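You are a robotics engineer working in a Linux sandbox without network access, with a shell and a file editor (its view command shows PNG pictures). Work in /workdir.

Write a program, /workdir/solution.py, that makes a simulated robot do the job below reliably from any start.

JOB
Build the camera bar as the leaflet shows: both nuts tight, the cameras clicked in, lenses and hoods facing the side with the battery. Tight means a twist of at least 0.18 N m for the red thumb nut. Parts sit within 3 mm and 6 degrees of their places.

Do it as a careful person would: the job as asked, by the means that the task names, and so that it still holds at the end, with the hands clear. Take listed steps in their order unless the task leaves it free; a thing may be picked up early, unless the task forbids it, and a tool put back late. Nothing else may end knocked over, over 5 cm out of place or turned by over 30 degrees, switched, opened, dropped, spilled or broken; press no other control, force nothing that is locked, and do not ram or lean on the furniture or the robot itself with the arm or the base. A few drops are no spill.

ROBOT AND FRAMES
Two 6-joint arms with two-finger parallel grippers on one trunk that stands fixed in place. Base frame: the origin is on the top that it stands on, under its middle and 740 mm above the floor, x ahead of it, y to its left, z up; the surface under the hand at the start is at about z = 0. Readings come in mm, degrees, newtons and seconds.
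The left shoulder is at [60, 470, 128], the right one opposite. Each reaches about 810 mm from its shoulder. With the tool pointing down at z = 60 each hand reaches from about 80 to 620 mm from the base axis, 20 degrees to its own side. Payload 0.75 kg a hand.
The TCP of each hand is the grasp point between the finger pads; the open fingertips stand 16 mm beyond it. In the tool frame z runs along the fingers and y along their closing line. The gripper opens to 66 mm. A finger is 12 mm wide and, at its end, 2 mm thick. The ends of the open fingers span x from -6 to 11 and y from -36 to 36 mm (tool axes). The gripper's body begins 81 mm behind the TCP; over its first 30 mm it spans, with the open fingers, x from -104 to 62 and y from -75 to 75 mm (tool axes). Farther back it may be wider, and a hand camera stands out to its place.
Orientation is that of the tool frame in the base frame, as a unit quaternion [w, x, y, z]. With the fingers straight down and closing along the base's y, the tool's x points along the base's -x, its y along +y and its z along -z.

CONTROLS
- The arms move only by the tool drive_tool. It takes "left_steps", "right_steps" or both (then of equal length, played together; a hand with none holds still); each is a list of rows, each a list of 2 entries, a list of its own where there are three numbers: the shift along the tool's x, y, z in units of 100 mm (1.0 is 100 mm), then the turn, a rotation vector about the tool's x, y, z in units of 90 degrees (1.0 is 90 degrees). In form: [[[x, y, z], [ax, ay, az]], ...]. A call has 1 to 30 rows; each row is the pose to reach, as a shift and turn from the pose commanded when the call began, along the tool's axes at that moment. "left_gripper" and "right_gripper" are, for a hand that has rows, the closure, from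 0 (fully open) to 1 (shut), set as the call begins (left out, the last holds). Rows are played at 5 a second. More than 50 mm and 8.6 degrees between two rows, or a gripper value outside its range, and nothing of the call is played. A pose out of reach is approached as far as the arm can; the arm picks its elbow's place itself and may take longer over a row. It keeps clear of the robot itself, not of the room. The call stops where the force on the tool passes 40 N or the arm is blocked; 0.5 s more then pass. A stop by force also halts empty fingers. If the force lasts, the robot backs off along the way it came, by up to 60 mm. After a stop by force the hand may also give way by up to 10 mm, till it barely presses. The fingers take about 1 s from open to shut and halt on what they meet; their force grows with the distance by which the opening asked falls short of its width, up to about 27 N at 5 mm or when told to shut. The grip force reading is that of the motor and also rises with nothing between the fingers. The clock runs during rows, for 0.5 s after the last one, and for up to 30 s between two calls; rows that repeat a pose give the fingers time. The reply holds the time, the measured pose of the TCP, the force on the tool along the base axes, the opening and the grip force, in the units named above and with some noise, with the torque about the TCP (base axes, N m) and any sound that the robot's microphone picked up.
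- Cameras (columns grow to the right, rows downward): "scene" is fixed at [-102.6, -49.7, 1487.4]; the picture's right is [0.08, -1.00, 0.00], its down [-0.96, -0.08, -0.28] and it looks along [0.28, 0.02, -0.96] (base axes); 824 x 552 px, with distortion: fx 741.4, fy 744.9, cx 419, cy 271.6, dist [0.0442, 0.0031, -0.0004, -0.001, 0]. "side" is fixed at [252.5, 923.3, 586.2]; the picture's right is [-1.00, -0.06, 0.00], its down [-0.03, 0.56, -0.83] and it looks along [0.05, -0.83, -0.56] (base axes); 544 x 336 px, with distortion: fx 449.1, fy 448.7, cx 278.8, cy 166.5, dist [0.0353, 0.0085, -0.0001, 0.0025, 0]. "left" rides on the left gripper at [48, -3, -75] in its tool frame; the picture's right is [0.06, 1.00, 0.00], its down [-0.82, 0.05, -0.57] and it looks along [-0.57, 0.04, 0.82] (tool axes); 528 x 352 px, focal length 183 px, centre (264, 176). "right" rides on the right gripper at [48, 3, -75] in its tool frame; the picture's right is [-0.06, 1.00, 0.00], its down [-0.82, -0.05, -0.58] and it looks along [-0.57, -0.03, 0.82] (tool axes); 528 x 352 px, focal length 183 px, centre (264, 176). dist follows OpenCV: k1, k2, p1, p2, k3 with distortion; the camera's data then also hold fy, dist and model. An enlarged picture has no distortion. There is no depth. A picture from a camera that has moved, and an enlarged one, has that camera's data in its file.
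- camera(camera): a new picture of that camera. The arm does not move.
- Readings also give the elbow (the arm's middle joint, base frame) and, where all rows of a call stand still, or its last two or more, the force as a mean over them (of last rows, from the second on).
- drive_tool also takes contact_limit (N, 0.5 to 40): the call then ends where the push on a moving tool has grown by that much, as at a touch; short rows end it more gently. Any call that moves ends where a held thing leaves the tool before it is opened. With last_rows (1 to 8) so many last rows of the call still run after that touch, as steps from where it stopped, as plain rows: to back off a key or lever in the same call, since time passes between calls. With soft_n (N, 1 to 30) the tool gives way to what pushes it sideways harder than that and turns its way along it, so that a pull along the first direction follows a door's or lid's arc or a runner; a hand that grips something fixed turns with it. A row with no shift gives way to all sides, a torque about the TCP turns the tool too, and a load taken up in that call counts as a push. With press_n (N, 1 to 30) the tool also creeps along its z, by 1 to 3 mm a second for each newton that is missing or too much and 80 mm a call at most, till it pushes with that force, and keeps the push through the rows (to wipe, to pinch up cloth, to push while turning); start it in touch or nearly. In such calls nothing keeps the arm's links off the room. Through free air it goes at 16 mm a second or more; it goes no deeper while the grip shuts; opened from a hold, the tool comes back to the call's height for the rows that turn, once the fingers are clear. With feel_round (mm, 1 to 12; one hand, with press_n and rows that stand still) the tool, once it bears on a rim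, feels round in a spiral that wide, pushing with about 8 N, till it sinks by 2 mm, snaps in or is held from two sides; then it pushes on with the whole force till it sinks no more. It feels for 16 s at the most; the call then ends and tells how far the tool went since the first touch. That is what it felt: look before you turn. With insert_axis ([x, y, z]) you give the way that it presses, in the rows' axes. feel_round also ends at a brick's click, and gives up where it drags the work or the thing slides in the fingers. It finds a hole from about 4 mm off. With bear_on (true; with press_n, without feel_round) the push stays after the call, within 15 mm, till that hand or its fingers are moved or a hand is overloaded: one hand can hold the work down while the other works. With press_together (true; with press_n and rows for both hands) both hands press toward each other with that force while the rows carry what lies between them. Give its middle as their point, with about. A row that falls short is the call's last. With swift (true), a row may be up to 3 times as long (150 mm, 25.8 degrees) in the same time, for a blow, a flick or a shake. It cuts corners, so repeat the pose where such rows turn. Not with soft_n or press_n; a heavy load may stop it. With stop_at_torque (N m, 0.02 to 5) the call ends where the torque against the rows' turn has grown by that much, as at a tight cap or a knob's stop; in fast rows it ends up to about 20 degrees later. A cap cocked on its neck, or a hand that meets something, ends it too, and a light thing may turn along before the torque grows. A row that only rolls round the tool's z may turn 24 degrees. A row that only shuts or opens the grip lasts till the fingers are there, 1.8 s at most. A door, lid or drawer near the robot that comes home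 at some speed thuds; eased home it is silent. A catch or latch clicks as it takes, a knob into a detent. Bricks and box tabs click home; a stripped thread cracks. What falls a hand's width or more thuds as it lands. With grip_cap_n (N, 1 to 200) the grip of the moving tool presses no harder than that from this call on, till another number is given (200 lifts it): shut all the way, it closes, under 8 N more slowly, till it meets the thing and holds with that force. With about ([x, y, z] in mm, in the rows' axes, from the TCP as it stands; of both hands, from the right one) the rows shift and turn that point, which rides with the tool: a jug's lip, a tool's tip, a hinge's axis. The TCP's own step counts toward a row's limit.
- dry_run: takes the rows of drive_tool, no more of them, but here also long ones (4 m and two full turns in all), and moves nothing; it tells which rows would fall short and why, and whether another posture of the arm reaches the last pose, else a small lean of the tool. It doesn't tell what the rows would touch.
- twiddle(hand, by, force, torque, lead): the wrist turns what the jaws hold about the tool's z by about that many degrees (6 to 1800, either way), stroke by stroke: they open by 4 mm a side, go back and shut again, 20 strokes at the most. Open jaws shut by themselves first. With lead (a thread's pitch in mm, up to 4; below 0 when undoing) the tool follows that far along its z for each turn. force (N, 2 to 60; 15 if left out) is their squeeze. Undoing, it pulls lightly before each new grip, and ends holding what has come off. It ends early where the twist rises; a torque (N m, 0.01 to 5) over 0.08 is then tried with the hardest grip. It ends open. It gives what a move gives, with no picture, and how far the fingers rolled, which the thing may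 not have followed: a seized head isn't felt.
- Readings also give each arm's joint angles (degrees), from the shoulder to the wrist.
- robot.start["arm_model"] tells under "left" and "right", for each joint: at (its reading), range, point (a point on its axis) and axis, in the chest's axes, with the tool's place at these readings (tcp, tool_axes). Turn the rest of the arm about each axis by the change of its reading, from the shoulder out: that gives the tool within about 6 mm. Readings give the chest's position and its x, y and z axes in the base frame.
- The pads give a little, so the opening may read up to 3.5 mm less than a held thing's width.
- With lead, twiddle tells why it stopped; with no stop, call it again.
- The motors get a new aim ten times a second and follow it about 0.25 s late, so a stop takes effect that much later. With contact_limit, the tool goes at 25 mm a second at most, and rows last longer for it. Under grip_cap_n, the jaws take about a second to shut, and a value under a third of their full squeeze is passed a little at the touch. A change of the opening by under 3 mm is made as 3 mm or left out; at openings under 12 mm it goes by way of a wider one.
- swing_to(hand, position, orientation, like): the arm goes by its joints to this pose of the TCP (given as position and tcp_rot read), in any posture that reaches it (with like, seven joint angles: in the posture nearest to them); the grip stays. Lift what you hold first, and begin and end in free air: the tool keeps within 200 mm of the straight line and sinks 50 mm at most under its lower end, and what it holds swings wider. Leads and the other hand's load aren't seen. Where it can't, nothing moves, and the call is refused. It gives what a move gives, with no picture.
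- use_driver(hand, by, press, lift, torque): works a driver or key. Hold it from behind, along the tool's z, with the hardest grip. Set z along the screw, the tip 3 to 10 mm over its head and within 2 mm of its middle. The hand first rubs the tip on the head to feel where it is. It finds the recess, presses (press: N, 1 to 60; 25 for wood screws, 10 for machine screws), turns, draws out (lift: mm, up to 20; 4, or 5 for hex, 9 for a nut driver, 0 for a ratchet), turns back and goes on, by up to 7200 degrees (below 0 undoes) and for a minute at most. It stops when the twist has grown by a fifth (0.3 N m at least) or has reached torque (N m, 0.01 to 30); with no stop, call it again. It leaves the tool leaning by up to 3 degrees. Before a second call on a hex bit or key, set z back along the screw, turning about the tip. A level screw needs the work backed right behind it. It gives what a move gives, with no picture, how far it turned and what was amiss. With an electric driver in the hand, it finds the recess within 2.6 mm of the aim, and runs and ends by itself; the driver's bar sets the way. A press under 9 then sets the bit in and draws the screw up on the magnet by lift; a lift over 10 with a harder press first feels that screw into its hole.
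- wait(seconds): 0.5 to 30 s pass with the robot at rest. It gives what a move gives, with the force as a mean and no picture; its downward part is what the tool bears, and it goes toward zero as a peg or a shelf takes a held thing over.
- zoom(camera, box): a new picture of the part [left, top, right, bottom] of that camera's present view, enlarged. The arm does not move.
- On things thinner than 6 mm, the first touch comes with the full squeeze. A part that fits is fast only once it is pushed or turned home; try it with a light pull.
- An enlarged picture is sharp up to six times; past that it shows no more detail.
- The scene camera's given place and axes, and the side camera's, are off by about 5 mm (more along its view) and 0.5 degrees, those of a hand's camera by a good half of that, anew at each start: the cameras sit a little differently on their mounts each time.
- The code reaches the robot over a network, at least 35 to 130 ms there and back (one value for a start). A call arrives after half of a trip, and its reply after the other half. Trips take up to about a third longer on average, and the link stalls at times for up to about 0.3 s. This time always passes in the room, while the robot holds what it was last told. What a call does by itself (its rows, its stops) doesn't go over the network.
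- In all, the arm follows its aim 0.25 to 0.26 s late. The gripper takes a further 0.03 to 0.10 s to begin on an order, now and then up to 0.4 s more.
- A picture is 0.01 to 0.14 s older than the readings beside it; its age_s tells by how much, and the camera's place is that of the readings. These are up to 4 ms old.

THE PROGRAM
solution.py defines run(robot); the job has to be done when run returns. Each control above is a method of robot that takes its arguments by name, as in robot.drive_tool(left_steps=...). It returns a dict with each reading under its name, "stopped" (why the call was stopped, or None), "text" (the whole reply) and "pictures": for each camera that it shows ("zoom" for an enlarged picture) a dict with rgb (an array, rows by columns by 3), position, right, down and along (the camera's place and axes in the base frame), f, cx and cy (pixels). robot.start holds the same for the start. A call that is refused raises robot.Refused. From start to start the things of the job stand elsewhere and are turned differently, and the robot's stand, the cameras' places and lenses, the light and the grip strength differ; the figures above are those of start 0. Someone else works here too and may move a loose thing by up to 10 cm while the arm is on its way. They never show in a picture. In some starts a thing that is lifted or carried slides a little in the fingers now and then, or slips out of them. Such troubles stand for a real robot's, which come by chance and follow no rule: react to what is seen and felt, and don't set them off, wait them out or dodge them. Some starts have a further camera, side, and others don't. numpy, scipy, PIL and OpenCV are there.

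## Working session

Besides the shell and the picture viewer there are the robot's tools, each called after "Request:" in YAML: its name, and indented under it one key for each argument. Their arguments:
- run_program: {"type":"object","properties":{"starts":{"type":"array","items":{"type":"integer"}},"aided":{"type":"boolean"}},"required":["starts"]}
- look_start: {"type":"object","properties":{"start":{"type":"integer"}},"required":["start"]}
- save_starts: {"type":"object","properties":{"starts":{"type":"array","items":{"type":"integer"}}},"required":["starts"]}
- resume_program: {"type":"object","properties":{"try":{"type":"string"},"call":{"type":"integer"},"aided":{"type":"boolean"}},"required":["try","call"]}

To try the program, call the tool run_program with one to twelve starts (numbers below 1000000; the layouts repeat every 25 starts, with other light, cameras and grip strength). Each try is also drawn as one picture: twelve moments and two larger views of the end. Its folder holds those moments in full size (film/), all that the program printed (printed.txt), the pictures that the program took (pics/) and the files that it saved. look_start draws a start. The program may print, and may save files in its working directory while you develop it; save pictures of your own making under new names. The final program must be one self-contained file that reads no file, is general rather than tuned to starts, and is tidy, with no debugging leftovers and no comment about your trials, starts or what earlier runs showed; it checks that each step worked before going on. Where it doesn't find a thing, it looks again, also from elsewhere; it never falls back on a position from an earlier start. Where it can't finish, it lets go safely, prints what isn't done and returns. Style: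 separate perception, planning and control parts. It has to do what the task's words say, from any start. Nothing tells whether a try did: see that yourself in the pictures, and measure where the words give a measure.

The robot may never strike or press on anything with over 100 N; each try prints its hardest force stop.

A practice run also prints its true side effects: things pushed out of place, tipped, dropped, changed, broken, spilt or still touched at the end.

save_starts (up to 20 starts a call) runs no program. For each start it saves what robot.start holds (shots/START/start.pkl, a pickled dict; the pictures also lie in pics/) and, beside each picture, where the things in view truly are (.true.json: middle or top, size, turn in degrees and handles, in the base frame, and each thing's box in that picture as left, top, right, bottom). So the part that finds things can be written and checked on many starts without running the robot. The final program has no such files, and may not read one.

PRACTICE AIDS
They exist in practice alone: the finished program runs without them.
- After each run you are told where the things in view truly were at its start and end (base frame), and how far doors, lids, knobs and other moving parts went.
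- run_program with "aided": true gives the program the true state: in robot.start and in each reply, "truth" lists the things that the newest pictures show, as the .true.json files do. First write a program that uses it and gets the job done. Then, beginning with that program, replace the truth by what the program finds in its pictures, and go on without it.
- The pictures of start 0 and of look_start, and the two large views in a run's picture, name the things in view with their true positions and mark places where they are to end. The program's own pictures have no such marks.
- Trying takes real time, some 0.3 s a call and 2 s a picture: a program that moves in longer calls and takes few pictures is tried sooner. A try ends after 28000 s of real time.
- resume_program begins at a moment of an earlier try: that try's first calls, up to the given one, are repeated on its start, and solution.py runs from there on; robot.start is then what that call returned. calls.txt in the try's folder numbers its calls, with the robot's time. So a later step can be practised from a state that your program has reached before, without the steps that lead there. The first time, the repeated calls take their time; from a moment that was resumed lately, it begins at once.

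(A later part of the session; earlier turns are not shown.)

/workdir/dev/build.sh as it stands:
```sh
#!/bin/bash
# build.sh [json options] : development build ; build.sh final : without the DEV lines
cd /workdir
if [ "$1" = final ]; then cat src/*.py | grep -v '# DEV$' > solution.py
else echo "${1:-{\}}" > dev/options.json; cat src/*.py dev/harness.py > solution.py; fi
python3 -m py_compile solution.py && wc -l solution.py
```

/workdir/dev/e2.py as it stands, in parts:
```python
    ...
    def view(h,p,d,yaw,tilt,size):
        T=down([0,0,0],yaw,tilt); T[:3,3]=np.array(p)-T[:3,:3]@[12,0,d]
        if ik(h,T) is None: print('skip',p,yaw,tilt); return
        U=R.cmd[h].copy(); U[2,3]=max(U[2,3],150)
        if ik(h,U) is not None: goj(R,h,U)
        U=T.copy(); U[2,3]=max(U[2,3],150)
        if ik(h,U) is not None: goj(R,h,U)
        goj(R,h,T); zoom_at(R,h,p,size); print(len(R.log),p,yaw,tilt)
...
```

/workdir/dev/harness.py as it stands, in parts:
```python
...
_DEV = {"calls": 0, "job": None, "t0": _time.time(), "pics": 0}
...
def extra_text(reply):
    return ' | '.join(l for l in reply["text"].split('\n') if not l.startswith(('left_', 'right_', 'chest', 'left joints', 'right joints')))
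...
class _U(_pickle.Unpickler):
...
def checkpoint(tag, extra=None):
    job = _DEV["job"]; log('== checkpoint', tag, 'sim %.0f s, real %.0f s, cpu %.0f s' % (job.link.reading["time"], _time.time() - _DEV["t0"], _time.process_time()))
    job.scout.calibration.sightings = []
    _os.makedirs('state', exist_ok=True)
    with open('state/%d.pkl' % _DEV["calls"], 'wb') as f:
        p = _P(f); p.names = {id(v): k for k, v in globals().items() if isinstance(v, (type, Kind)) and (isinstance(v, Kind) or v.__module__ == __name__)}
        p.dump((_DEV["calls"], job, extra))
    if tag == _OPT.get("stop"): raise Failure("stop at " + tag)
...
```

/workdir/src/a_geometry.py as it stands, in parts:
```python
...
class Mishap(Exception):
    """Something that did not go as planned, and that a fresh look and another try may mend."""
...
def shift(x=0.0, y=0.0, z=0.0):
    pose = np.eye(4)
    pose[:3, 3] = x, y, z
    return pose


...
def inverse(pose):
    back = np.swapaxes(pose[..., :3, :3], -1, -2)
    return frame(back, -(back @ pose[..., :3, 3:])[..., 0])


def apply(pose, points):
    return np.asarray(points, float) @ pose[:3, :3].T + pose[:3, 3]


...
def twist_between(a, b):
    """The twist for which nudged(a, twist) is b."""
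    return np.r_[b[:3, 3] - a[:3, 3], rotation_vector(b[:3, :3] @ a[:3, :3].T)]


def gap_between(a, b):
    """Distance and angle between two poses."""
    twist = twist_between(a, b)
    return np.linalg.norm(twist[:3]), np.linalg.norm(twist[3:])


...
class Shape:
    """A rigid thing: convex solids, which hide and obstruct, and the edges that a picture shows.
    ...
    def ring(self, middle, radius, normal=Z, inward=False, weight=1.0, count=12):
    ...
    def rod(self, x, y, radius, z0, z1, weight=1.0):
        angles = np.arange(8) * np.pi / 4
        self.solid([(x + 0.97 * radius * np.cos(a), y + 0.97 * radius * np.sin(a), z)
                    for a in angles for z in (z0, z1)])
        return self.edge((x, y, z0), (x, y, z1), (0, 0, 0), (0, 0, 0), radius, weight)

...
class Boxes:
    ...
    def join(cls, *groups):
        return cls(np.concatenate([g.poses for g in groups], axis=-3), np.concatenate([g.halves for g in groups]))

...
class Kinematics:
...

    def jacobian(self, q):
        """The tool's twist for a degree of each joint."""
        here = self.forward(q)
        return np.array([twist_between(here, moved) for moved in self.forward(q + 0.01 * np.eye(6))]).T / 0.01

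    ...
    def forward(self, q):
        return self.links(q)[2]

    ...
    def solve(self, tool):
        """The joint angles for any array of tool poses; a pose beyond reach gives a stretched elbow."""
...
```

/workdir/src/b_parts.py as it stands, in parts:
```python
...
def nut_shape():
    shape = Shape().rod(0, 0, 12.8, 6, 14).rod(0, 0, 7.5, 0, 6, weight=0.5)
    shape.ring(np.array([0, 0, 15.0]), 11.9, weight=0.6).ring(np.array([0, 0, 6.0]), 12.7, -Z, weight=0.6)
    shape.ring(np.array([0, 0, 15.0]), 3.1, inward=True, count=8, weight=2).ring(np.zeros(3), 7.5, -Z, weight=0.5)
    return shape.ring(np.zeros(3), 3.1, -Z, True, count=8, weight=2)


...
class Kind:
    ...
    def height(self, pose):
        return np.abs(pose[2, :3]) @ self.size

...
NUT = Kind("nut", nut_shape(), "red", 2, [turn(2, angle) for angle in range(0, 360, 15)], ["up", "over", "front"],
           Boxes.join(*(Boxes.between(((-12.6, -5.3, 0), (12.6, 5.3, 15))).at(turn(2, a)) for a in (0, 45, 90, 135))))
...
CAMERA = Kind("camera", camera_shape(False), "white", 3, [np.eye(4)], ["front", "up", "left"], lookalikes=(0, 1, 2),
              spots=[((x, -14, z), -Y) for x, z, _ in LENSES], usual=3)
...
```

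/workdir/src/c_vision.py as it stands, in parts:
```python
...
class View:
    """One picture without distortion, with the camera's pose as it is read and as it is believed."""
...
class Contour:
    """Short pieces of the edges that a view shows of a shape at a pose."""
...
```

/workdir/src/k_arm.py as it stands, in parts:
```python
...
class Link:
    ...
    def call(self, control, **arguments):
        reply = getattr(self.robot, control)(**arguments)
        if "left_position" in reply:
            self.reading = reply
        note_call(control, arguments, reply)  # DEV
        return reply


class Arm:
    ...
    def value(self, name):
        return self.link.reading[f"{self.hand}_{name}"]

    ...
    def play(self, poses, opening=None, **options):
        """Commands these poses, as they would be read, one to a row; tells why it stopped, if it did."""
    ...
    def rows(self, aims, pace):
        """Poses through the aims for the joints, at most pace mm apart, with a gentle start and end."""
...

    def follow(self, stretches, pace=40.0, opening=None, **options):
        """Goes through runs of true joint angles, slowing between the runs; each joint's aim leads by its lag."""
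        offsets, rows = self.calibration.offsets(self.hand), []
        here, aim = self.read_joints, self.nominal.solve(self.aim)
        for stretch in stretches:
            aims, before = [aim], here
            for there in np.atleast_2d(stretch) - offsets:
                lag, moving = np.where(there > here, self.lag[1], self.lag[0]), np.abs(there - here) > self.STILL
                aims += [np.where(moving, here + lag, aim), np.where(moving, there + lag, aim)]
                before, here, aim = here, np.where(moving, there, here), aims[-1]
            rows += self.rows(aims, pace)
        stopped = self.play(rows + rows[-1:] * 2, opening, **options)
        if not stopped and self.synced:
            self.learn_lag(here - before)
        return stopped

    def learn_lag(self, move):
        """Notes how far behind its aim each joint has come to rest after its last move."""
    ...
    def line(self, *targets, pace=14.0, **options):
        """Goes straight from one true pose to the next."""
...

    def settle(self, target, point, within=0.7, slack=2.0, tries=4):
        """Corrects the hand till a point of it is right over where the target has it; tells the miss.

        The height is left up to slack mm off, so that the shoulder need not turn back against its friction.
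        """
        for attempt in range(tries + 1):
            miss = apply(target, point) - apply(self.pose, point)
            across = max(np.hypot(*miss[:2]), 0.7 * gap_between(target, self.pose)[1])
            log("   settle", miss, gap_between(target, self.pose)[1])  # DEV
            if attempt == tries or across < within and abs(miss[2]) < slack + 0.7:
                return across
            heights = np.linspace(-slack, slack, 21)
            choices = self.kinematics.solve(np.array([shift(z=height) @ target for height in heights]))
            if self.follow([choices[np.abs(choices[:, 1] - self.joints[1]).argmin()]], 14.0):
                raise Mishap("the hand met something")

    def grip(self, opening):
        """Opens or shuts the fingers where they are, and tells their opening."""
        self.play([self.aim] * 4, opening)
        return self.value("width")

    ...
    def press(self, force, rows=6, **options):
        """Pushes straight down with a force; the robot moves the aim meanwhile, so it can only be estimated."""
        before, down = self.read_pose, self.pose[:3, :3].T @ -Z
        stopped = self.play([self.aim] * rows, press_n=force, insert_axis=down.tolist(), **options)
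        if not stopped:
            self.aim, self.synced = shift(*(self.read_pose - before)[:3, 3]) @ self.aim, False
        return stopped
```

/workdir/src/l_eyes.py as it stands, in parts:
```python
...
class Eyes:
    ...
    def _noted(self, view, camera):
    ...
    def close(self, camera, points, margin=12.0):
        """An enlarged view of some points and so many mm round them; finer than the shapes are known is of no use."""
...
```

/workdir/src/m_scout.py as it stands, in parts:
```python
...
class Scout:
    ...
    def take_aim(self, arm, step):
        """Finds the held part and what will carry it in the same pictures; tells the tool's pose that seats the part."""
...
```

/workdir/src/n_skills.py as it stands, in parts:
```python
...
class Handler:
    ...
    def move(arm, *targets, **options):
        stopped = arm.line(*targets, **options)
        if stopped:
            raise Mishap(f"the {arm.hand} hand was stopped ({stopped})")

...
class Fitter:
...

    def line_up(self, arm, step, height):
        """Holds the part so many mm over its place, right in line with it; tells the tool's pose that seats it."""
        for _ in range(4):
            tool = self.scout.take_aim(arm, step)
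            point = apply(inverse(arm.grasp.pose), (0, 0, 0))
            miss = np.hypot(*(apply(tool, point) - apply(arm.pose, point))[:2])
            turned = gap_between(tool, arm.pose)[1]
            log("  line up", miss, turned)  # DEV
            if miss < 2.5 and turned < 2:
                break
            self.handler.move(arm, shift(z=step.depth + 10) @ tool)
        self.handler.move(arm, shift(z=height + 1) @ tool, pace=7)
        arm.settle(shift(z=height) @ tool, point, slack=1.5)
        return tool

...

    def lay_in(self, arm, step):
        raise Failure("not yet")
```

```bash
cd /workdir; cat runs/016_start3/log.txt
```

```text
 228 aim [0.08 0 0 0.1 0.15 0] q [0.01 0.01 -0.01 -0 -0 0.39] [-0.02 0.07 -0.01 0.03 -0.02 -0.38]
 229 aim [0.16 0 0 0.2 0.3 0] q [0.02 0.01 -0.08 0.15 0.34 0.25] [-1.13 -0.29 0.26 -0.1 0.28 -0.24]
 230 aim [0.24 0 0 0.3 0.45 0] q [0.08 0.01 -0.07 0.24 0.33 0.16] [-1.73 0.26 0.2 -0.04 0.35 -0.07]
 231 aim [0.32 0 0 0.4 0.6 0] q [0.13 0.02 -0.09 0.4 0.5 0.25] [-2.83 0.49 0.21 -0.07 0.57 -0.1]
 232 aim [0.4 0 0 0.5 0.75 0] q [0.24 -0.01 -0.1 0.52 0.71 0.19] [-4.38 0.77 0.47 -0.14 0.78 0.07]
 233 aim [0.48 0 0 0.6 0.9 0] q [0.26 -0.01 -0.08 0.57 0.77 -0.13] [-4.77 0.78 0.42 -0.17 0.87 0.41]
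 234 aim [0.4 0 0 0.5 0.75 0] q [0.29 -0.03 -0.07 0.5 0.74 0.27] [-4.76 0.82 0.49 -0.17 0.78 0.04]
 235 aim [0.32 0 0 0.4 0.6 0] q [0.28 -0.05 -0.07 0.48 0.61 0.08] [-4.34 1.01 0.63 -0.08 0.68 0.21]
 236 aim [0.24 0 0 0.3 0.45 0] q [0.27 -0.03 0.13 0.38 0.42 0.08] [-3.98 0.88 -0.49 -0.16 0.61 0.21]
 237 aim [0.16 0 0 0.2 0.3 0] q [0.19 -0.07 0.13 0.25 0.22 0.27] [-2.64 0.63 -0.09 -0.04 0.35 -0.06]
 238 aim [0.08 0 0 0.1 0.15 0] q [0.2 -0.06 0 0.06 0.21 0.16] [-2.01 0.63 0.46 -0.07 0.14 0.04]
 239 aim [0 0 0 0 0 0] q [0.11 -0.05 -0.15 0.08 0.24 0.17] [-1.3 0.43 1.21 0.03 0.09 -0.06]
 240 aim [-0.08 -0 -0 -0.1 -0.15 -0] q [0.01 -0.04 -0.15 0.03 0.12 0.17] [-0.2 0.13 1.06 0.08 -0.02 -0.16]
 241 aim [-0.16 -0 -0 -0.2 -0.3 -0] q [-0.07 -0.07 -0.05 -0.11 -0.29 0.36] [1.44 0.17 0.87 0.26 -0.36 -0.42]
 242 aim [-0.24 -0 -0 -0.3 -0.45 -0] q [-0.2 -0.08 -0.06 -0.12 -0.36 0.08] [2.42 -0.35 1.01 0.31 -0.4 -0.27]
 243 aim [-0.32 -0 -0 -0.4 -0.6 -0] q [-0.22 -0.1 0.02 -0.32 -0.68 -0.05] [3.67 -0.23 0.9 0.39 -0.73 -0.17]
 244 aim [-0.4 -0 -0 -0.5 -0.75 -0] q [-0.32 -0.09 0.01 -0.31 -0.69 0.29] [4.38 -0.78 0.8 0.41 -0.74 -0.61]
 245 aim [-0.48 -0 -0 -0.6 -0.9 -0] q [-0.39 -0.08 -0.05 -0.51 -0.77 -0.02] [5.64 -1.23 1.13 0.37 -0.97 -0.38]
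 246 aim [-0.4 -0 -0 -0.5 -0.75 -0] q [-0.39 -0.08 -0.05 -0.52 -0.77 0.15] [5.62 -1.22 1.13 0.37 -0.98 -0.54]
 247 aim [-0.32 -0 -0 -0.4 -0.6 -0] q [-0.39 -0.06 -0.07 -0.31 -0.6 0.05] [4.78 -1.16 1.05 0.38 -0.71 -0.43]
 248 aim [-0.24 -0 -0 -0.3 -0.45 -0] q [-0.38 -0.07 -0.07 -0.31 -0.6 0.27] [4.71 -1.16 1.05 0.39 -0.71 -0.65]
 249 aim [-0.16 -0 -0 -0.2 -0.3 -0] q [-0.35 -0.13 0.02 -0.07 -0.38 -0.04] [3.19 -1.31 1.01 0.32 -0.36 -0.3]
 250 aim [-0.08 -0 -0 -0.1 -0.15 -0] q [-0.29 -0.11 0.22 -0.11 -0.44 -0.05] [2.67 -1.28 -0.18 0.18 -0.29 -0.22]
 251 aim [0 0 0 0 0 0] q [-0.21 -0.09 0.22 0.05 -0.18 0.15] [1.15 -1.16 -0.41 0.07 0.01 -0.34]
 251 still
 252 aim [0 0 0 0 0 0] q [-0.21 -0.1 0.21 0.05 -0.17 0.15] [1.15 -1.17 -0.24 0.09 -0 -0.34]
 253 aim [0 0 0 0 0 0] q [-0.22 -0.12 0.19 0.09 -0.18 0.15] [1.14 -1.07 -0.04 0.14 -0.01 -0.34]
 254 aim [0 0 0 0 0 0] q [-0.22 -0.12 0.16 0.09 -0.17 0.15] [1.15 -1.05 0.15 0.16 -0.01 -0.34]
 255 aim [0 0 0 0 0 0] q [-0.22 -0.15 0.15 0.1 -0.19 0.15] [1.19 -0.99 0.48 0.22 -0.05 -0.34]
 256 aim [0 0 0 0 0 0] q [-0.21 -0.15 0.14 0.1 -0.19 0.15] [1.17 -0.93 0.56 0.23 -0.06 -0.34]
 257 aim [0 0 0 0 0 0] q [-0.21 -0.15 0.1 0.1 -0.14 0.15] [1.12 -0.99 0.76 0.22 -0.05 -0.34]
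 258 aim [0 0 0 0 0 0] q [-0.21 -0.13 0.05 0.1 -0.11 0.15] [1.16 -0.93 0.89 0.22 -0.05 -0.34]
 259 aim [0 0 0 0 0 0] q [-0.2 -0.14 0.04 0.11 -0.1 0.15] [1.07 -0.85 0.97 0.23 -0.05 -0.33]
 259 still dither
 260 aim [0 0 0 0 0 0] q [-0.21 -0.15 0.05 0.1 -0.1 0.05] [1.08 -0.92 0.98 0.22 -0.05 -0.23]
 261 aim [0 0 0 0 0 0] q [-0.2 -0.13 0.05 0.07 -0.09 0.25] [1.08 -0.96 0.86 0.19 -0.06 -0.44]
 262 aim [0 0 0 0 0 0] q [-0.1 -0.16 0.33 0.06 -0.19 0.4] [0.19 -0.81 -0.37 0.08 0.02 -0.48]
 263 aim [0 0 0 0 0 0] q [-0.09 -0.18 0.36 0.06 -0.24 0.26] [0.14 -0.71 -0.4 0.09 0.01 -0.32]
 264 aim [0 0 0 0 0 0] q [-0.08 -0.17 0.32 0.06 -0.19 0.04] [0.06 -0.69 -0.2 0.07 0.02 -0.1]
 265 aim [0 0 0 0 0 0] q [-0.06 -0.18 0.31 0 -0.18 0.26] [0.09 -0.72 -0.11 0.05 -0.04 -0.31]
 266 aim [0 0 0 0 0 0] q [-0.06 -0.17 0.11 -0.01 -0.09 0.4] [0.3 -0.57 0.89 0.13 -0.12 -0.46]
 267 aim [0 0 0 0 0 0] q [-0.07 -0.15 0.04 0.01 -0.08 0.16] [0.39 -0.39 1.12 0.17 -0.12 -0.22]
 267 shoulder
 268 aim [0 0.2 0 0 0 0] q [-0.07 -0.15 0.03 0.11 -0.1 0.16] [0.19 -0.1 1.14 0.25 -0.06 -0.21]
 269 aim [0 0.4 0 0 0 0] q [-0.09 -0.17 0.03 0.01 -0.07 0.29] [0.5 -0.51 1.3 0.19 -0.13 -0.37]
 270 aim [0 0.6 0 0 0 0] q [-0.08 -0.13 -0.06 0.01 0 -0.03] [0.47 -0.42 1.45 0.15 -0.11 -0.05]
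 271 aim [0 0.8 0 0 0 0] q [-0.08 -0.1 -0.08 0.02 -0.05 0.09] [0.62 -0.19 1.26 0.19 -0.13 -0.16]
 272 aim [0 1 0 0 0 0] q [-0.07 -0 0 0.16 -0.09 0.05] [0.18 0.21 -0.02 0.17 0.07 -0.09]
 273 aim [0 1.2 0 0 0 0] q [-0.06 0.11 0.11 -0.09 -0.19 0.08] [0.92 -0.13 -1.51 -0.08 -0.05 -0.14]
 274 aim [0 1.4 0 0 0 0] q [-0.1 0.34 0.15 0.11 -0.15 -0.02] [0.68 0.11 -3.72 -0.2 0.3 -0.05]
 275 aim [0 1.6 0 0 0 0] q [-0.06 0.73 0.03 0.11 -0.18 0.28] [1.03 1.01 -6.48 -0.38 0.44 -0.31]
 276 aim [0 1.8 0 0 0 0] q [-0.07 0.84 0.1 0.08 -0.21 0.02] [1.2 0.97 -7.7 -0.51 0.52 -0.06]
 277 aim [0 2 0 0 0 0] q [-0.07 1.04 0.11 0.08 -0.3 0.06] [1.53 1.34 -9.51 -0.61 0.59 -0.1]
 278 aim [0 2.2 0 0 0 0] q [-0.06 1.43 0 0.07 0.01 0.28] [1.28 1.13 -12.31 -1.07 0.95 -0.33]
 279 aim [0 2.4 0 0 0 0] q [-0.06 1.46 0.13 0.11 -0.24 0.07] [1.51 1.61 -13.2 -0.98 0.93 -0.1]
 280 aim [0 2.6 0 0 0 0] q [-0.04 1.62 0.09 0.09 -0.2 0.07] [1.55 1.8 -14.44 -1.12 1.02 -0.09]
 281 aim [0 2.8 0 0 0 0] q [-0.03 2 -0.01 0.11 0.1 0.26] [1.2 1.65 -17.12 -1.54 1.38 -0.28]
 282 aim [0 3 0 0 0 0] q [-0.05 2.02 0.11 0.13 -0.31 0.08] [1.94 2.4 -17.96 -1.33 1.24 -0.1]
```

```bash
cd /workdir; wc -l runs/*/lags.txt; python3 - <<'E'
import numpy as np,glob
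np.set_printoptions(precision=3,suppress=True,linewidth=200)
for f in sorted(glob.glob('runs/*/lags.txt')):
    d=np.loadtxt(f).reshape(-1,18)
    if len(d)<25: continue
    q,m,l=d[:,:6],d[:,6:12],d[:,12:]
    s=np.radians(q[:,1]); e=np.radians(q[:,1]+q[:,2]-90)
    up=300*np.sin(s)+59.55*np.cos(s); fo=300*np.cos(e)
    p=np.radians(q[:,4]); r=np.radians(q[:,3])
    ha=200*(np.cos(e)*np.cos(p)-np.sin(e)*np.sin(p)*np.cos(r))
    print(f,len(d))
    for j,F in ((1,np.c_[np.ones(len(d)),up/100,fo/100,ha/100]),(2,np.c_[np.ones(len(d)),fo/100,ha/100]),(4,np.c_[np.ones(len(d)),ha/100]),(0,np.ones((len(d),1))),(3,np.ones((len(d),1))),(5,np.ones((len(d),1)))):
        out=[]
        for sg in (-1,1):
            k=sg*m[:,j]>0.4
            if k.sum()<6: continue
            c=np.linalg.lstsq(F[k],l[k,j],rcond=None)[0]
            out.append('%+d n%d %s sd %.2f (%.2f)'%(sg,k.sum(),c,(F[k]@c-l[k,j]).std(),l[k,j].std()))
        print('  j',j,' | '.join(out))
E
```

```text
  21 runs/013_start3/lags.txt
  62 runs/014_start3/lags.txt
   1 runs/015_start3/lags.txt
   1 runs/016_start3/lags.txt
  85 total
runs/014_start3/lags.txt 62
  j 1 
  j 2 -1 n18 [-1247.051   415.543   -10.902] sd 0.28 (0.33) | +1 n24 [-227.718   76.018    4.436] sd 0.29 (0.31)
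  j 4 -1 n27 [-0.464  2.784] sd 0.26 (0.26) | +1 n19 [-0.08  36.999] sd 0.24 (0.30)
  j 0 
  j 3 
  j 5 
```

```bash
cd /workdir; cat src/c_vision.py
```

```text
# ======================================================================================
# PERCEPTION: pictures and the edges in them
# ======================================================================================

class View:
    """One picture without distortion, with the camera's pose as it is read and as it is believed."""

    def __init__(self, picture):
        rgb = np.ascontiguousarray(picture["rgb"])
        self.focal = np.array([picture["f"], picture.get("fy", picture["f"])], float)
        self.centre = np.array([picture["cx"], picture["cy"]], float) - 0.5
        if np.any(picture.get("dist", 0)):
            matrix = np.array([[self.focal[0], 0, self.centre[0]], [0, self.focal[1], self.centre[1]], [0, 0, 1]])
            rgb = cv2.undistort(rgb, matrix, np.array(picture["dist"], float))
        self.image = cv2.GaussianBlur(rgb.astype(np.float32), (0, 0), 0.6)
        self.size = np.array(rgb.shape[1::-1])
        axes = np.column_stack([picture["right"], picture["down"], picture["along"]])
        self.read = frame(Rotation.from_matrix(axes).as_matrix(), picture["position"])
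        self.pose, self.blockers, self.camera, self.joints, self.tool = self.read, [], None, None, None

    def around(self, point, radius, pixel):
        """The part of the picture within a radius of a point, scaled so that a pixel is that many mm there."""
        middle, depth = self.project(point)
        scale = min(depth / self.focal[0] / pixel, 1.5)
        part, half = copy.copy(self), int(radius * self.focal[0] * scale / depth)
        low = np.maximum(middle * scale - half, 0).round()
        part.size = np.maximum(np.minimum(middle * scale + half, self.size * scale) - low, 8).astype(int)
        part.focal, part.centre = self.focal * scale, self.centre * scale - low
        matrix = np.column_stack([np.eye(2) * scale, -low])
        part.image = cv2.warpAffine(self.image, matrix, tuple(part.size), borderMode=cv2.BORDER_REPLICATE)
        return part

    def silhouette(self, shape, pose, grow=0):
        """The mask of the pixels that a shape covers, grown or shrunk by some pixels."""
        mask = np.zeros(self.size[::-1], np.uint8)
        for corners in shape.corners:
            pixels, depth = self.project(apply(pose, corners))
            if depth.min() > 5:
                cv2.fillConvexPoly(mask, cv2.convexHull(np.clip(pixels, -2e4, 2e4).round().astype(np.int32)), 1)
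        disc = cv2.getStructuringElement(cv2.MORPH_ELLIPSE, (2 * abs(grow) + 1,) * 2)
        return (cv2.dilate if grow > 0 else cv2.erode)(mask, disc) > 0

    def project(self, points):
        local = apply(inverse(self.pose), points)
        depth = np.maximum(local[..., 2:], 1e-3)
        return local[..., :2] / depth * self.focal + self.centre, local[..., 2]

    def inside(self, pixels, margin=0):
        return np.all((pixels >= margin) & (pixels <= self.size - 1 - margin), axis=-1)

    def rays(self, pixels):
        flat = (np.asarray(pixels, float) - self.centre) / self.focal
        return np.concatenate([flat, np.ones_like(flat[..., :1])], axis=-1) @ self.pose[:3, :3].T

    def on_level(self, pixels, z):
        """Where the pixels' rays meet the level z."""
        rays, eye = self.rays(pixels), self.pose[:3, 3]
        return eye + rays * ((z - eye[2]) / rays[..., 2:])

    def hidden(self, points, others):
        """Which points are behind one of the (shape, pose) pairs or behind the view's own blockers."""
        hidden = np.zeros(len(points), bool)
        for shape, pose in itertools.chain(others, self.blockers):
            back = inverse(pose)
            hidden |= shape.hides(apply(back, self.pose[:3, 3]), apply(back, points))
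        return hidden

    def sample(self, pixels, image=None):
        pixels = np.asarray(pixels, np.float32)
        flat = pixels.reshape(-1, 2)
        padded = np.resize(flat, ((len(flat) // 1024 + 1) * 1024, 2)).reshape(-1, 1024, 2)
        image = self.image if image is None else image
        values = cv2.remap(image, padded, None, cv2.INTER_LINEAR, borderMode=cv2.BORDER_REPLICATE)
        return values.reshape((-1,) + image.shape[2:])[:len(flat)].reshape(pixels.shape[:-1] + image.shape[2:])


class Contour:
    """Short pieces of the edges that a view shows of a shape at a pose."""

    def __init__(self, view, shape, pose, others=(), spacing=11.0):
        table = shape.edges
        ends = [view.project(apply(pose, table[:, k:k + 3])) for k in (0, 3)]
        near = np.maximum(np.minimum(ends[0][1], ends[1][1]), 25.0)
        length = np.linalg.norm(table[:, 3:6] - table[:, :3], axis=1)
        span = np.minimum(np.linalg.norm(ends[1][0] - ends[0][0], axis=1), 2 * length * view.focal[0] / near)
        counts = np.clip(np.round(span / spacing), 1, 80).astype(int)
        index = np.repeat(np.arange(len(table)), counts)
        share = (np.concatenate([np.arange(n) for n in counts]) + 0.5) / counts[index]
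        self.index, self.share = index, share
        eye = apply(inverse(pose), view.pose[:3, 3])
        points, outward, weight = self.locate(table, eye)
        step = (table[index, 3:6] - table[index, :3]) / counts[index, None] * 0.4
        pixels, depth = view.project(apply(pose, points))
        keep = (weight > 0) & (depth > 20) & view.inside(pixels, 3)
        for offset in (-1, 1):
            probe = (points + 0.35 * outward + offset * step)[keep]
            keep[keep] = ~(shape.hides(eye, probe) | view.hidden(apply(pose, probe), others))
        half = (view.project(apply(pose, points + step))[0] - view.project(apply(pose, points - step))[0]) / 2
        size = np.linalg.norm(half, axis=1)
        keep &= size > 0.3
        self.index, self.share, self.points = index[keep], share[keep], points[keep]
        self.pixels, self.half = pixels[keep], half[keep]
        self.normal = unit(self.half[:, ::-1] * (1, -1))
        self.weight = weight[keep] * np.minimum(size[keep] / (0.4 * spacing), 1.0)
        self.offsets = self.strengths = None

    def locate(self, table, eye):
        """The pieces' middles as the eye sees them, the way out of the shape there, and their weights."""
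        row = table[self.index]
        along = unit(row[:, 3:6] - row[:, :3])
        axis = row[:, :3] + self.share[:, None] * (row[:, 3:6] - row[:, :3])
        n1, n2, radius = row[:, 6:9], row[:, 9:12], row[:, 12]
        sight = eye - axis
        rod = ~n1.any(axis=1)
        seen1, seen2 = (n1 * sight).sum(1) > radius, (n2 * sight).sum(1) > radius
        across = sight - along * (sight * along).sum(1, keepdims=True)
        side = unit(np.cross(along, across))
        side *= np.where(rod, np.where(np.arange(len(row)) % 2, 1, -1), np.sign((side * (n1 + n2)).sum(1)))[:, None]
        lean = np.clip(radius / np.maximum(np.linalg.norm(across, axis=1), 1e-6), 0, 0.9)[:, None]
        tangent = side * np.sqrt(1 - lean ** 2) + unit(across) * lean
        crease = (seen1 & seen2) | ((radius == 0) & ~rod)
        outward = np.where(crease[:, None], unit(n1 + n2), tangent)
        weight = row[:, 13] * (rod | seen1 | seen2) / np.where(crease, 1 + radius ** 2, 1)
        return axis + radius[:, None] * outward, outward, weight

    def search(self, view, reach, keep=3):
        """Finds the few strongest steps of colour across each piece, within reach pixels."""
        steps = np.arange(-reach - 1.5, reach + 1.6, 0.75)
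        lines = self.pixels[:, None] + np.linspace(-1, 1, 5)[:, None] * self.half[:, None]
        profile = view.sample(lines[:, :, None] + steps[:, None] * self.normal[:, None, None]).mean(axis=1)
        change = profile[:, 2:] - profile[:, :-2]
        grey = change.mean(axis=2, keepdims=True)
        slope = np.sqrt(grey[..., 0] ** 2 + 1.5 * ((change - grey) ** 2).sum(axis=2))
        before, here, after = slope[:, :-2], slope[:, 1:-1], slope[:, 2:]
        where = steps[2:-2] + 0.75 * 0.5 * (before - after) / np.minimum(before - 2 * here + after, -1e-6)
        contrast = here / (np.sqrt(profile[:, 2:-2].mean(axis=2) + 10.0) * 0.9)
        strength = np.where((here > before) & (here >= after), contrast ** 2 / (1 + contrast ** 2), 0.0)
        best = np.argsort(-strength, axis=1)[:, :keep]
        self.strengths = np.take_along_axis(strength, best, 1)
        self.offsets = np.where(self.strengths > 0, np.take_along_axis(where, best, 1), 1e3)
        return self

    def match(self, view, pose, blur):
        """How far each piece lies from its step in pixels, and how sure that match is (0 to 1)."""
        moved = ((view.project(apply(pose, self.points))[0] - self.pixels) * self.normal).sum(1)
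        apart = self.offsets - moved[:, None]
        odds = self.strengths * np.exp(-0.5 * (apart / blur) ** 2)
        total = odds.sum(1)
        return (odds * apart).sum(1) / (total + 1e-12), total / (total + 0.12)

    def rows(self, view, pose, pivot):
        """How the pieces move across their edges, in pixels, with a twist of the shape about the pivot."""
        world = apply(pose, self.points)
        local = apply(inverse(view.pose), world)
        scaled = self.normal * view.focal / local[:, 2:]
        gradient = np.column_stack([scaled, -(scaled * local[:, :2]).sum(1) / local[:, 2]]) @ view.pose[:3, :3].T
        return np.hstack([gradient, np.radians(np.cross(world - pivot, gradient))])


class EdgeMap:
    """How strong an edge of each of eight directions is near each pixel of an image."""

    def __init__(self, image, slack):
        image = cv2.GaussianBlur(image, (0, 0), 0.3 + 0.15 * slack)
        grey = image.mean(axis=2, keepdims=True)
        channels = np.concatenate([grey, 1.2 * (image - grey)], axis=2)
        scale = (1.0 + 0.15 * slack) / (np.sqrt(grey + 10.0) * 0.9 * 8 / 1.5)
        gx, gy = (cv2.Sobel(channels, cv2.CV_32F, *order) * scale for order in ((1, 0), (0, 1)))
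        xx, xy, yy = (cv2.GaussianBlur((a * b).sum(axis=2), (0, 0), 0.8) for a, b in ((gx, gx), (gx, gy), (gy, gy)))
        disc = cv2.getStructuringElement(cv2.MORPH_ELLIPSE, (2 * int(slack) + 1,) * 2)
        layers = []
        for angle in np.arange(8) * np.pi / 8:
            c, s = np.cos(angle), np.sin(angle)
            across, along = c * c * xx + 2 * c * s * xy + s * s * yy, s * s * xx - 2 * c * s * xy + c * c * yy
            energy = np.maximum(across - 4 * along, 0)
            layer = cv2.GaussianBlur(cv2.dilate(energy / (0.6 + energy), disc), (0, 0), 0.3 + 0.4 * slack)
            layers.append(layer - 0.5 * cv2.blur(layer, (8 * int(slack) + 9,) * 2))
        self.layers = np.pad(np.stack(layers).astype(np.float32), ((0, 0), (1, 1), (1, 1)))

    def score(self, pixels, normals, weights):
        """The mean response of pieces at pixels (placings, pieces, 2) with these normals and weights."""
        layer = np.round(np.arctan2(normals[..., 1], normals[..., 0]) * 8 / np.pi).astype(int) % 8
        u = np.clip(np.round(pixels[..., 0]).astype(int) + 1, 0, self.layers.shape[2] - 1)
        v = np.clip(np.round(pixels[..., 1]).astype(int) + 1, 0, self.layers.shape[1] - 1)
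        return self.layers[layer, v, u] @ weights / weights.sum()


def likely_poses(view, shape, pose, covariance, others=(), count=6, slack=3):
    """Tries many poses drawn from the covariance of a twist and returns the few that suit the edges best."""
    contour = Contour(view, shape, pose, others)
    if len(contour.points) < 5:
        return [pose]
    random = np.random.default_rng(0)
    chosen = random.permutation(len(contour.points))[:140]
    values, vectors = np.linalg.eigh(covariance)
    draws = random.standard_normal((12000, 6)) * 1.3
    twists = draws @ (vectors * np.sqrt(np.maximum(values, 0))).T
    spins = Rotation.from_rotvec(twists[:, 3:], degrees=True).as_matrix()
    world = (contour.points[chosen] @ pose[:3, :3].T) @ spins.transpose(0, 2, 1) + (pose[:3, 3] + twists[:, :3])[:, None]
    pixels = view.project(world)[0]
    scores = EdgeMap(view.image, slack).score(pixels, contour.normal[chosen], contour.weight[chosen])
    found = []
    for k in np.argsort(-scores)[:400]:
        if all(np.abs(pixels[k] - pixels[j]).mean() > 0.7 * slack for j in found):
            found.append(k)
            if len(found) == count:
                break
    return [nudged(pose, twists[k]) for k in found]


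class Fit:
    """The pose near a guess at which a shape's edges lie best on those in some views.

    score is the share of the edges that is found, seen their length in pieces, and information the
    inverse covariance of the pose's twist from the pictures alone.
    """

    def __init__(self, views, shape, guess, doubt, others=(), reaches=(6, 4, 3, 2), start=None):
        self.pose, prior = guess if start is None else start, np.linalg.inv(doubt)
        for reach in reaches:
            contours = [(view, Contour(view, shape, self.pose, others).search(view, reach)) for view in views]
            for blur in reach * np.array([0.6, 0.45, 0.35, 0.3]):
                self.information, pull = np.eye(6) * 1e-6, -prior @ twist_between(guess, self.pose)
                for view, contour in contours:
                    apart, sure = contour.match(view, self.pose, blur)
                    rows = contour.rows(view, self.pose, self.pose[:3, 3])
                    weighted = rows.T * (sure * contour.weight / blur ** 2)
                    self.information, pull = self.information + weighted @ rows, pull + weighted @ apart
                self.pose = nudged(self.pose, np.linalg.solve(self.information + prior, pull))
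        self.seen = sum(contour.weight.sum() for _, contour in contours)
        self.score = sum(c.match(view, self.pose, 0.7)[1] @ c.weight for view, c in contours) / (self.seen + 2.0)
        self.doubt = np.linalg.inv(self.information + prior)

    @classmethod
    def anywhere(cls, view, shape, guess, doubt, others=(), count=6):
        """The best fit within the whole of the doubt, which may be many pixels wide."""
        starts = [guess] + likely_poses(view, shape, guess, doubt, others, count)
        return max((cls([view], shape, guess, doubt, others, (5, 3, 2), start) for start in starts),
                   key=lambda fit: fit.score)

    @classmethod
    def closely(cls, views, shape, guess, doubt, others=()):
        """The best fit in a wide view, the first one, refined with closer views."""
        rough = cls.anywhere(views[0], shape, guess, doubt, others)
        return cls(views, shape, guess, doubt, others, start=rough.pose)


def tints(image):
    """Redness, blueness and lightness on a logarithmic scale."""
    red, green, blue = np.moveaxis(np.log(image + 4.0), -1, 0)
    return np.stack([red - green, blue - green, (red + green + blue) / 3], axis=-1)


def shows(view, kind, fit):
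    """Whether a fit is good enough to be a thing of its kind; a knurled nut is told by its colour instead."""
    if kind is not NUT:
        return fit.score > 0.5
    redness, body = tints(view.image)[..., 0], view.silhouette(kind.shape, fit.pose, -2)
    for shape, pose in view.blockers:
        body &= ~view.silhouette(shape, pose)
    log("   red", (redness[body] > np.percentile(redness, 20) + 0.3).mean() if body.any() else None)  # DEV
    return fit.score > 0.2 and body.any() and (redness[body] > np.percentile(redness, 20) + 0.3).mean() > 0.75


def spots_in_view(kind, pose, view, others=()):
    """The pixels of those of a kind's spots that face the camera with nothing in their way."""
    points, normals = apply(pose, kind.spots[:, 0] + kind.spots[:, 1]), kind.spots[:, 1] @ pose[:3, :3].T
    pixels, depth = view.project(points)
    facing = (unit(view.pose[:3, 3] - points) * normals).sum(axis=1) > 0.3
    return pixels[facing & (depth > 0) & view.inside(pixels, 3) & ~view.hidden(points, others)]


def spot_votes(kind, pose, view, others=()):
    """For each lookalike, 1 if the view shows its spots, -1 if it shows the plain body there, else 0."""
    votes = np.zeros(len(kind.lookalikes))
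    body = view.silhouette(kind.shape, pose, -1)
    if not len(kind.spots) or not body.any():
        return votes
    hue = np.r_[COLOURS[kind.colour][:2], 0.0]
    tone = (tints(cv2.GaussianBlur(view.image, (0, 0), 1.5)) @ (unit(hue) / 0.22 if hue.any() else Z / 0.9)).astype(np.float32)
    seen = [view.sample(pixels, tone) if len(pixels) > 1 else np.zeros(0)
            for pixels in (spots_in_view(kind, pose @ alike, view, others) for alike in kind.lookalikes)]
    for k, tones in enumerate(seen):
        if len(tones):
            plain = np.percentile(tone[body], 70) if hue.any() else np.concatenate(seen).max()
            votes[k] = 1 if np.median(tones) < plain - 1 else -1
            log("   spots", kind.name, k, plain - tones)  # DEV
    return votes
```

```bash
cd /workdir; cat dev/util.py | head -40; ls runs/013_start3/pics | tail -50 | tr '\n' ' '; cat runs/013_start3/pics/$(ls runs/013_start3/pics | grep json | tail -1); ls runs/014_start3/pics | tr '\n' ' '
```

```text
import json, pickle, glob, sys, os
import numpy as np, cv2
np.set_printoptions(precision=2,suppress=True,linewidth=170)
def loadsrc(*names):
    g={}
    for f in sorted(glob.glob('/workdir/src/*.py')):
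        if not names or os.path.basename(f)[0] in names: exec(compile(open(f).read(),f,'exec'),g)
    return g
def pic(path):
    d=json.load(open(path[:-4]+'.json')); d['rgb']=cv2.imread(path)[:,:,::-1].copy(); return d
def overlay(view,contours,scale=2,gamma=0.6,cols=((0,255,0),(255,0,255),(0,255,255),(255,128,0))):
    im=cv2.resize((255*(view.image[:,:,::-1]/255.)**gamma).astype(np.uint8),None,fx=scale,fy=scale,interpolation=cv2.INTER_CUBIC)
    for k,c in enumerate(contours):
        for p,h in zip(c.pixels,c.half):
            a=((p-h*0.6+0.5)*scale-0.5)*16; b=((p+h*0.6+0.5)*scale-0.5)*16
            cv2.line(im,tuple(int(x) for x in a),tuple(int(x) for x in b),cols[k%len(cols)],1,cv2.LINE_AA,4)
    return im
222_zoom.json 222_zoom.png 227_left.json 227_left.png 228_zoom.json 228_zoom.png 230_left.json 230_left.png 231_zoom.json 231_zoom.png 236_left.json 236_left.png 237_zoom.json 237_zoom.png 240_left.json 240_left.png 241_zoom.json 241_zoom.png 246_left.json 246_left.png 247_zoom.json 247_zoom.png 251_right.json 251_right.png 252_zoom.json 252_zoom.png 254_right.json 254_right.png 255_zoom.json 255_zoom.png 259_right.json 259_right.png 260_zoom.json 260_zoom.png 263_right.json 263_right.png 264_zoom.json 264_zoom.png 270_zoom.json 270_zoom.png 272_zoom.json 272_zoom.png 275_zoom.json 275_zoom.png 279_zoom.json 279_zoom.png 281_zoom.json 281_zoom.png {"position": [394.8, -52.3, 227.0], "right": [0.9036, -0.4205, 0.0812], "down": [-0.3932, -0.7397, 0.5462], "along": [-0.1696, -0.5254, -0.8337], "f": 545.1, "cx": 289.4, "cy": 271.5, "age_s": 0.048}265_right.json 265_right.png 266_zoom.json 266_zoom.png 273_scene.json 273_scene.png 
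```

```bash
cd /workdir; cat > dev/off.py <<'E'
"""offline helpers: exec(open('/workdir/dev/off.py').read())"""
import glob, json, pickle, sys, os, types
os.environ['OMP_NUM_THREADS']='1'
for _f in sorted(glob.glob('/workdir/src/*.py'))+['/workdir/dev/harness.py']: exec(compile(open(_f).read(),_f,'exec'),globals())
def log(*a):
    if VERBOSE: print(*map(_fmt,a))
VERBOSE=True
def keep_picture(*a): pass
def load(path):
    _DEV['robot']=None
    n,job,extra=_U(open(path,'rb')).load(); _DEV['job']=job
    return job,extra
def pic(path):
    d=json.load(open(path[:-4]+'.json')); d['rgb']=cv2.imread(path)[:,:,::-1].copy(); return d
def draw(view,items,scale=2,gamma=0.6):
    im=cv2.resize((255*(view.image[:,:,::-1]/255.)**gamma).astype(np.uint8),None,fx=scale,fy=scale,interpolation=cv2.INTER_CUBIC)
    for k,(shape,pose) in enumerate(items):
        c=Contour(view,shape,pose,[it for j,it in enumerate(items) if j!=k])
        for p,h in zip(c.pixels,c.half):
            a=((p-h*0.5+0.5)*scale-0.5)*16; b=((p+h*0.5+0.5)*scale-0.5)*16
            cv2.line(im,tuple(int(x) for x in a),tuple(int(x) for x in b),((0,255,0),(255,0,255))[k%2],1,cv2.LINE_AA,4)
    return im
E
cat > dev/t20.py <<'E'
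exec(open('/workdir/dev/off.py').read())
job,(arm,step)=load('runs/013_start3/state/225.pkl')
eyes=job.scout.eyes
v=eyes._noted(View(pic('runs/013_start3/pics/270_zoom.png')),'right')
pose=v.tool@inverse(arm.grasp.pose)
a=draw(v,[(NUT.shape,pose)],3)[300:1000,400:1200]
w=eyes._noted(View(pic('runs/013_start3/pics/281_zoom.png')),'right')
b=draw(w,[],3)[300:1000,600:1400]
cv2.imwrite('pics/v.png',np.hstack([a,b]))
E
python3 dev/t20.py
```

```text
(no output)
```

View /workdir/pics/v.png

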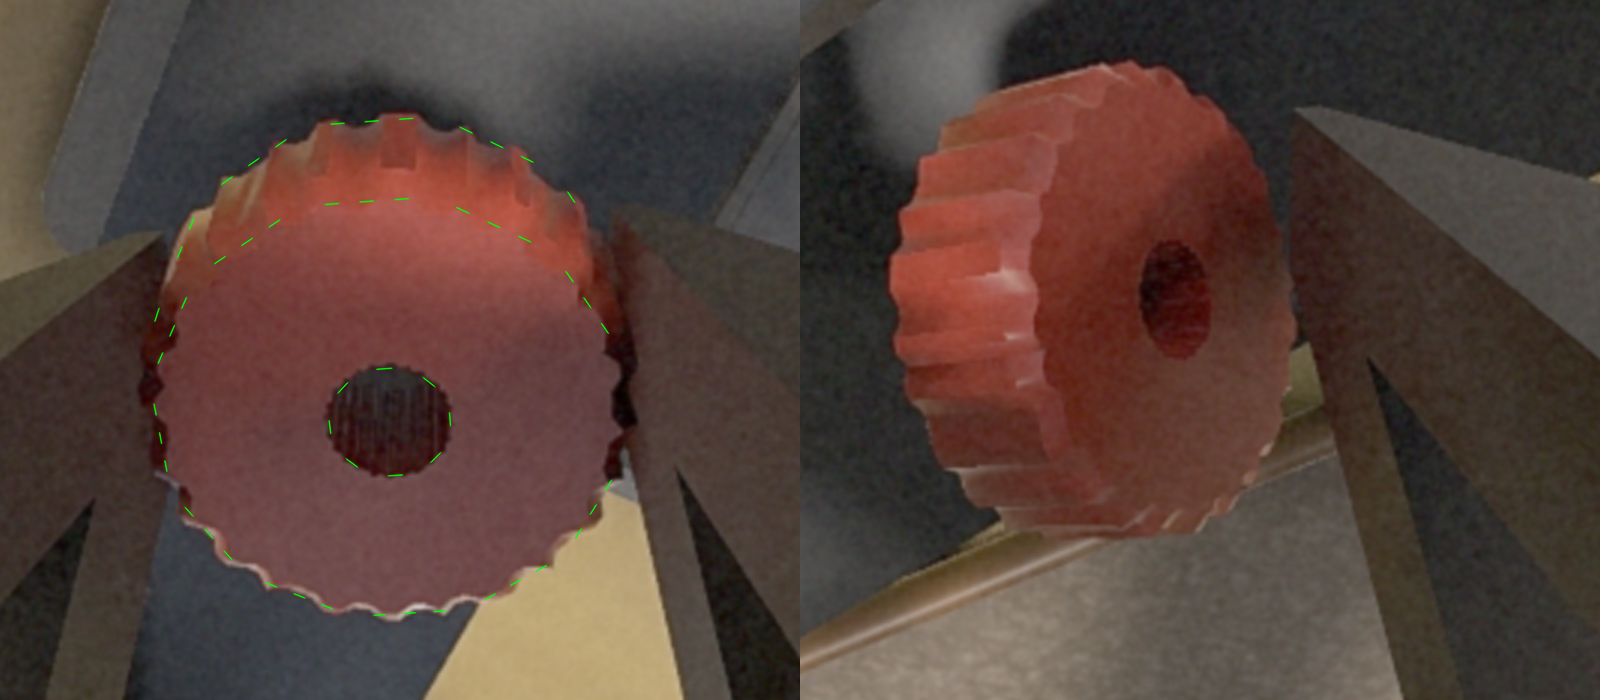

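```bash
cd /workdir; python3 - <<'E'
import re
def sub(path,a,b):
    s=open(path).read(); assert a in s,(path,a); open(path,'w').write(s.replace(a,b,1))
sub('src/b_parts.py','''    shape = Shape().rod(0, 0, 12.8, 6, 14).rod(0, 0, 7.5, 0, 6, weight=0.5)
    shape.ring(np.array([0, 0, 15.0]), 11.9, weight=0.6).ring(np.array([0, 0, 6.0]), 12.7, -Z, weight=0.6)
    shape.ring(np.array([0, 0, 15.0]), 3.1, inward=True, count=8, weight=2).ring(np.zeros(3), 7.5, -Z, weight=0.5)
    return shape.ring(np.zeros(3), 3.1, -Z, True, count=8, weight=2)''','''    shape = Shape().rod(0, 0, 12.9, 6, 14).rod(0, 0, 7.5, 0, 6, weight=0.5)
    shape.ring(15 * Z, 12.05, weight=0.6).ring(6 * Z, 12.85, -Z, weight=0.6).ring(0 * Z, 7.5, -Z, weight=0.5)
    return shape.ring(15 * Z, 3.2, inward=True, count=8, weight=2).ring(0 * Z, 3.2, -Z, True, count=8, weight=2)''')
s=open('src/k_arm.py').read()
i=s.index('    def settle('); j=s.index('    def grip(')
s=s[:i]+'''    def settle(self, target, point, within=0.6, slack=2.5, tries=6):
        """Corrects the hand till a point of it is right over where the target has it, up to slack mm off in height.

        Small misses are left to the waist and the wrist, which have far less friction than shoulder and elbow.
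        """
        light, weights = [0, 3, 4, 5], np.array([1.0, 1.0, 0.1, 0.3, 0.3, 1.5])
        for _ in range(tries):
            here, goal = self.pose @ shift(*point), self.joints
            miss = twist_between(here, target @ shift(*point))
            log("   settle", miss)  # DEV
            if abs(miss[2]) > slack or np.hypot(*miss[3:5]) > 1.3:
                goal = self.kinematics.solve(target)
            elif np.hypot(*miss[:2]) > within or abs(miss[5]) > within:
                jacobian = self.kinematics.jacobian(goal, point)[:, light] * weights[:, None]
                goal[light] += np.linalg.solve(jacobian.T @ jacobian + 0.02 * np.eye(4), jacobian.T @ (miss * weights))
            else:
                return
            if self.follow([goal], 14.0):
                raise Mishap("the hand met something")

'''+s[j:]
s=s.replace('''        stopped = self.play(rows + rows[-1:] * 2, opening, **options)
        if not stopped and self.synced:
            self.learn_lag(here - before)
        return stopped
''','''        stopped = self.play(rows + rows[-1:] * 2, opening, **options)
        if free and not stopped and self.synced:
            self.learn_lag(here - before)
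        return stopped
''').replace('def follow(self, stretches, pace=40.0, opening=None, **options):','def follow(self, stretches, pace=40.0, opening=None, free=True, **options):')
open('src/k_arm.py','w').write(s)
sub('src/a_geometry.py','''    def jacobian(self, q):
        """The tool's twist for a degree of each joint."""
        here = self.forward(q)
        return np.array([twist_between(here, moved) for moved in self.forward(q + 0.01 * np.eye(6))]).T / 0.01''','''    def jacobian(self, q, point=(0, 0, 0)):
        """The twist at a point of the tool for a degree of each joint."""
        here, *moved = self.forward(q + 0.01 * np.eye(7, 6, -1)) @ shift(*point)
        return np.array([twist_between(here, pose) for pose in moved]).T / 0.01''')
s=open('src/n_skills.py').read()
i=s.index('    def line_up('); j=s.index('    def lay_in(')
s=s[:i]+'''    def line_up(self, arm, step):
        """Holds the part over its place, in line with it; tells the tool's pose that seats it."""
        for _ in range(4):
            tool = self.scout.take_aim(arm, step)
            point = apply(inverse(arm.grasp.pose), (0, 0, 0))
            miss = np.hypot(*(apply(tool, point) - apply(arm.pose, point))[:2])
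            turned = gap_between(tool, arm.pose)[1]
            log("  line up", miss, turned)  # DEV
            if miss < 2.5 and turned < 2:
                break
            self.handler.move(arm, shift(z=step.depth + 10) @ tool)
        return tool

    def enter(self, arm, step):
        """Lowers the part till it goes in; where it lands on a rim instead, it is lifted and tried a little aside.

        Tells the tool's pose that seats the part.
        """
        for _ in range(3):
            tool, hole = self.line_up(arm, step), HoleSearch()
            point = apply(inverse(arm.grasp.pose), (0, 0, 0))
            for _ in range(7):
                aim = shift(*hole.likeliest()) @ tool
                self.handler.move(arm, shift(z=step.depth + 5) @ aim, pace=7)
                arm.settle(shift(z=step.depth + 4.5) @ aim, point)
                for deep in (4, 7):
                    self.handler.move(arm, shift(z=step.depth - deep) @ aim, pace=4, free=False)
                    landed = apply(arm.pose, point) - apply(tool, point)
                    log("  landed", hole.likeliest(), landed - step.depth * Z, arm.force)  # DEV
                    if landed[2] < step.depth - 3:
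                        return shift(*landed[:2]) @ tool
                    if landed[2] > step.depth - 0.5:
                        break
                hole.rule_out(landed[:2])
            self.handler.move(arm, shift(z=step.depth + 10) @ tool, pace=7)
        raise Mishap(f"the {step.kind.name} does not go in")

    def insert(self, arm, step):
        tool = self.enter(arm, step)
        self.handler.move(arm, shift(z=-4) @ tool, pace=5, free=False)
        log("  down", twist_between(tool, arm.pose), arm.force)  # DEV
        if step.kind is CAMERA:
            arm.press(28)
            log("  pressed", twist_between(tool, arm.pose), arm.force)  # DEV

    def screw_on(self, arm, step):
        tool = self.enter(arm, step)

'''+s[j:]
open('src/n_skills.py','w').write(s)
open('src/h_vantage.py','a').write('''

class HoleSearch:
    """Where an opening is likely to be, round where it was seen, given the spots at which a part did not go in."""

    def __init__(self):
        self.spots = np.array(list(itertools.product(np.linspace(-4, 4, 21), repeat=2)))
        self.odds = np.exp(-0.5 * (self.spots ** 2).sum(axis=1) / 1.3 ** 2)

    def nearness(self, spot):
        return np.exp(-(np.linalg.norm(self.spots - spot, axis=-1) / 1.3) ** 4)

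    def likeliest(self):
        return self.spots[(self.nearness(self.spots[:, None]) @ self.odds).argmax()]

    def rule_out(self, spot):
        self.odds *= 1 - 0.9 * self.nearness(spot)
''')
E
cat > dev/s5.py <<'E'
def script(job,extra):
    arm,step=extra
    F=job.fitter; tool=F.enter(arm,step); eyes=job.scout.eyes
    def st(tag): log(tag,twist_between(tool,arm.pose),arm.force,arm.value('ft_torque'),arm.value('width'),extra_text(arm.link.reading))
    def pic(tag): keep_picture(eyes.close(arm.hand,apply(tool,[(0,0,0),(0,0,40)])),[],tag)
    def truth():
        r=arm.link.call('camera',camera='scene')
        log([(t['name'],t['centre'],t['tilt'],t['yaw']) for t in r['truth'] if t['centre'][2]>60 and t['name'][:3] in ('red','upr','cam') or 'foot' in t['name']])
    st('in'); truth()
    for z in (6,3):
        arm.line(shift(z=z)@tool,pace=3,free=False); st('down')
    pic('a'); truth(); checkpoint('on',(arm,step,tool))
    for k in range(4):
        r=arm.link.call("twiddle", hand=arm.hand, by=720, force=20, torque=0.25, lead=1.0); st('twiddle'); pic('t'); truth()
E
dev/build.sh '{"resume":"/workdir/runs/013_start3/state/225.pkl","script":"/workdir/dev/s5.py","pictures":true}'
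```

```text
2344 solution.py
```

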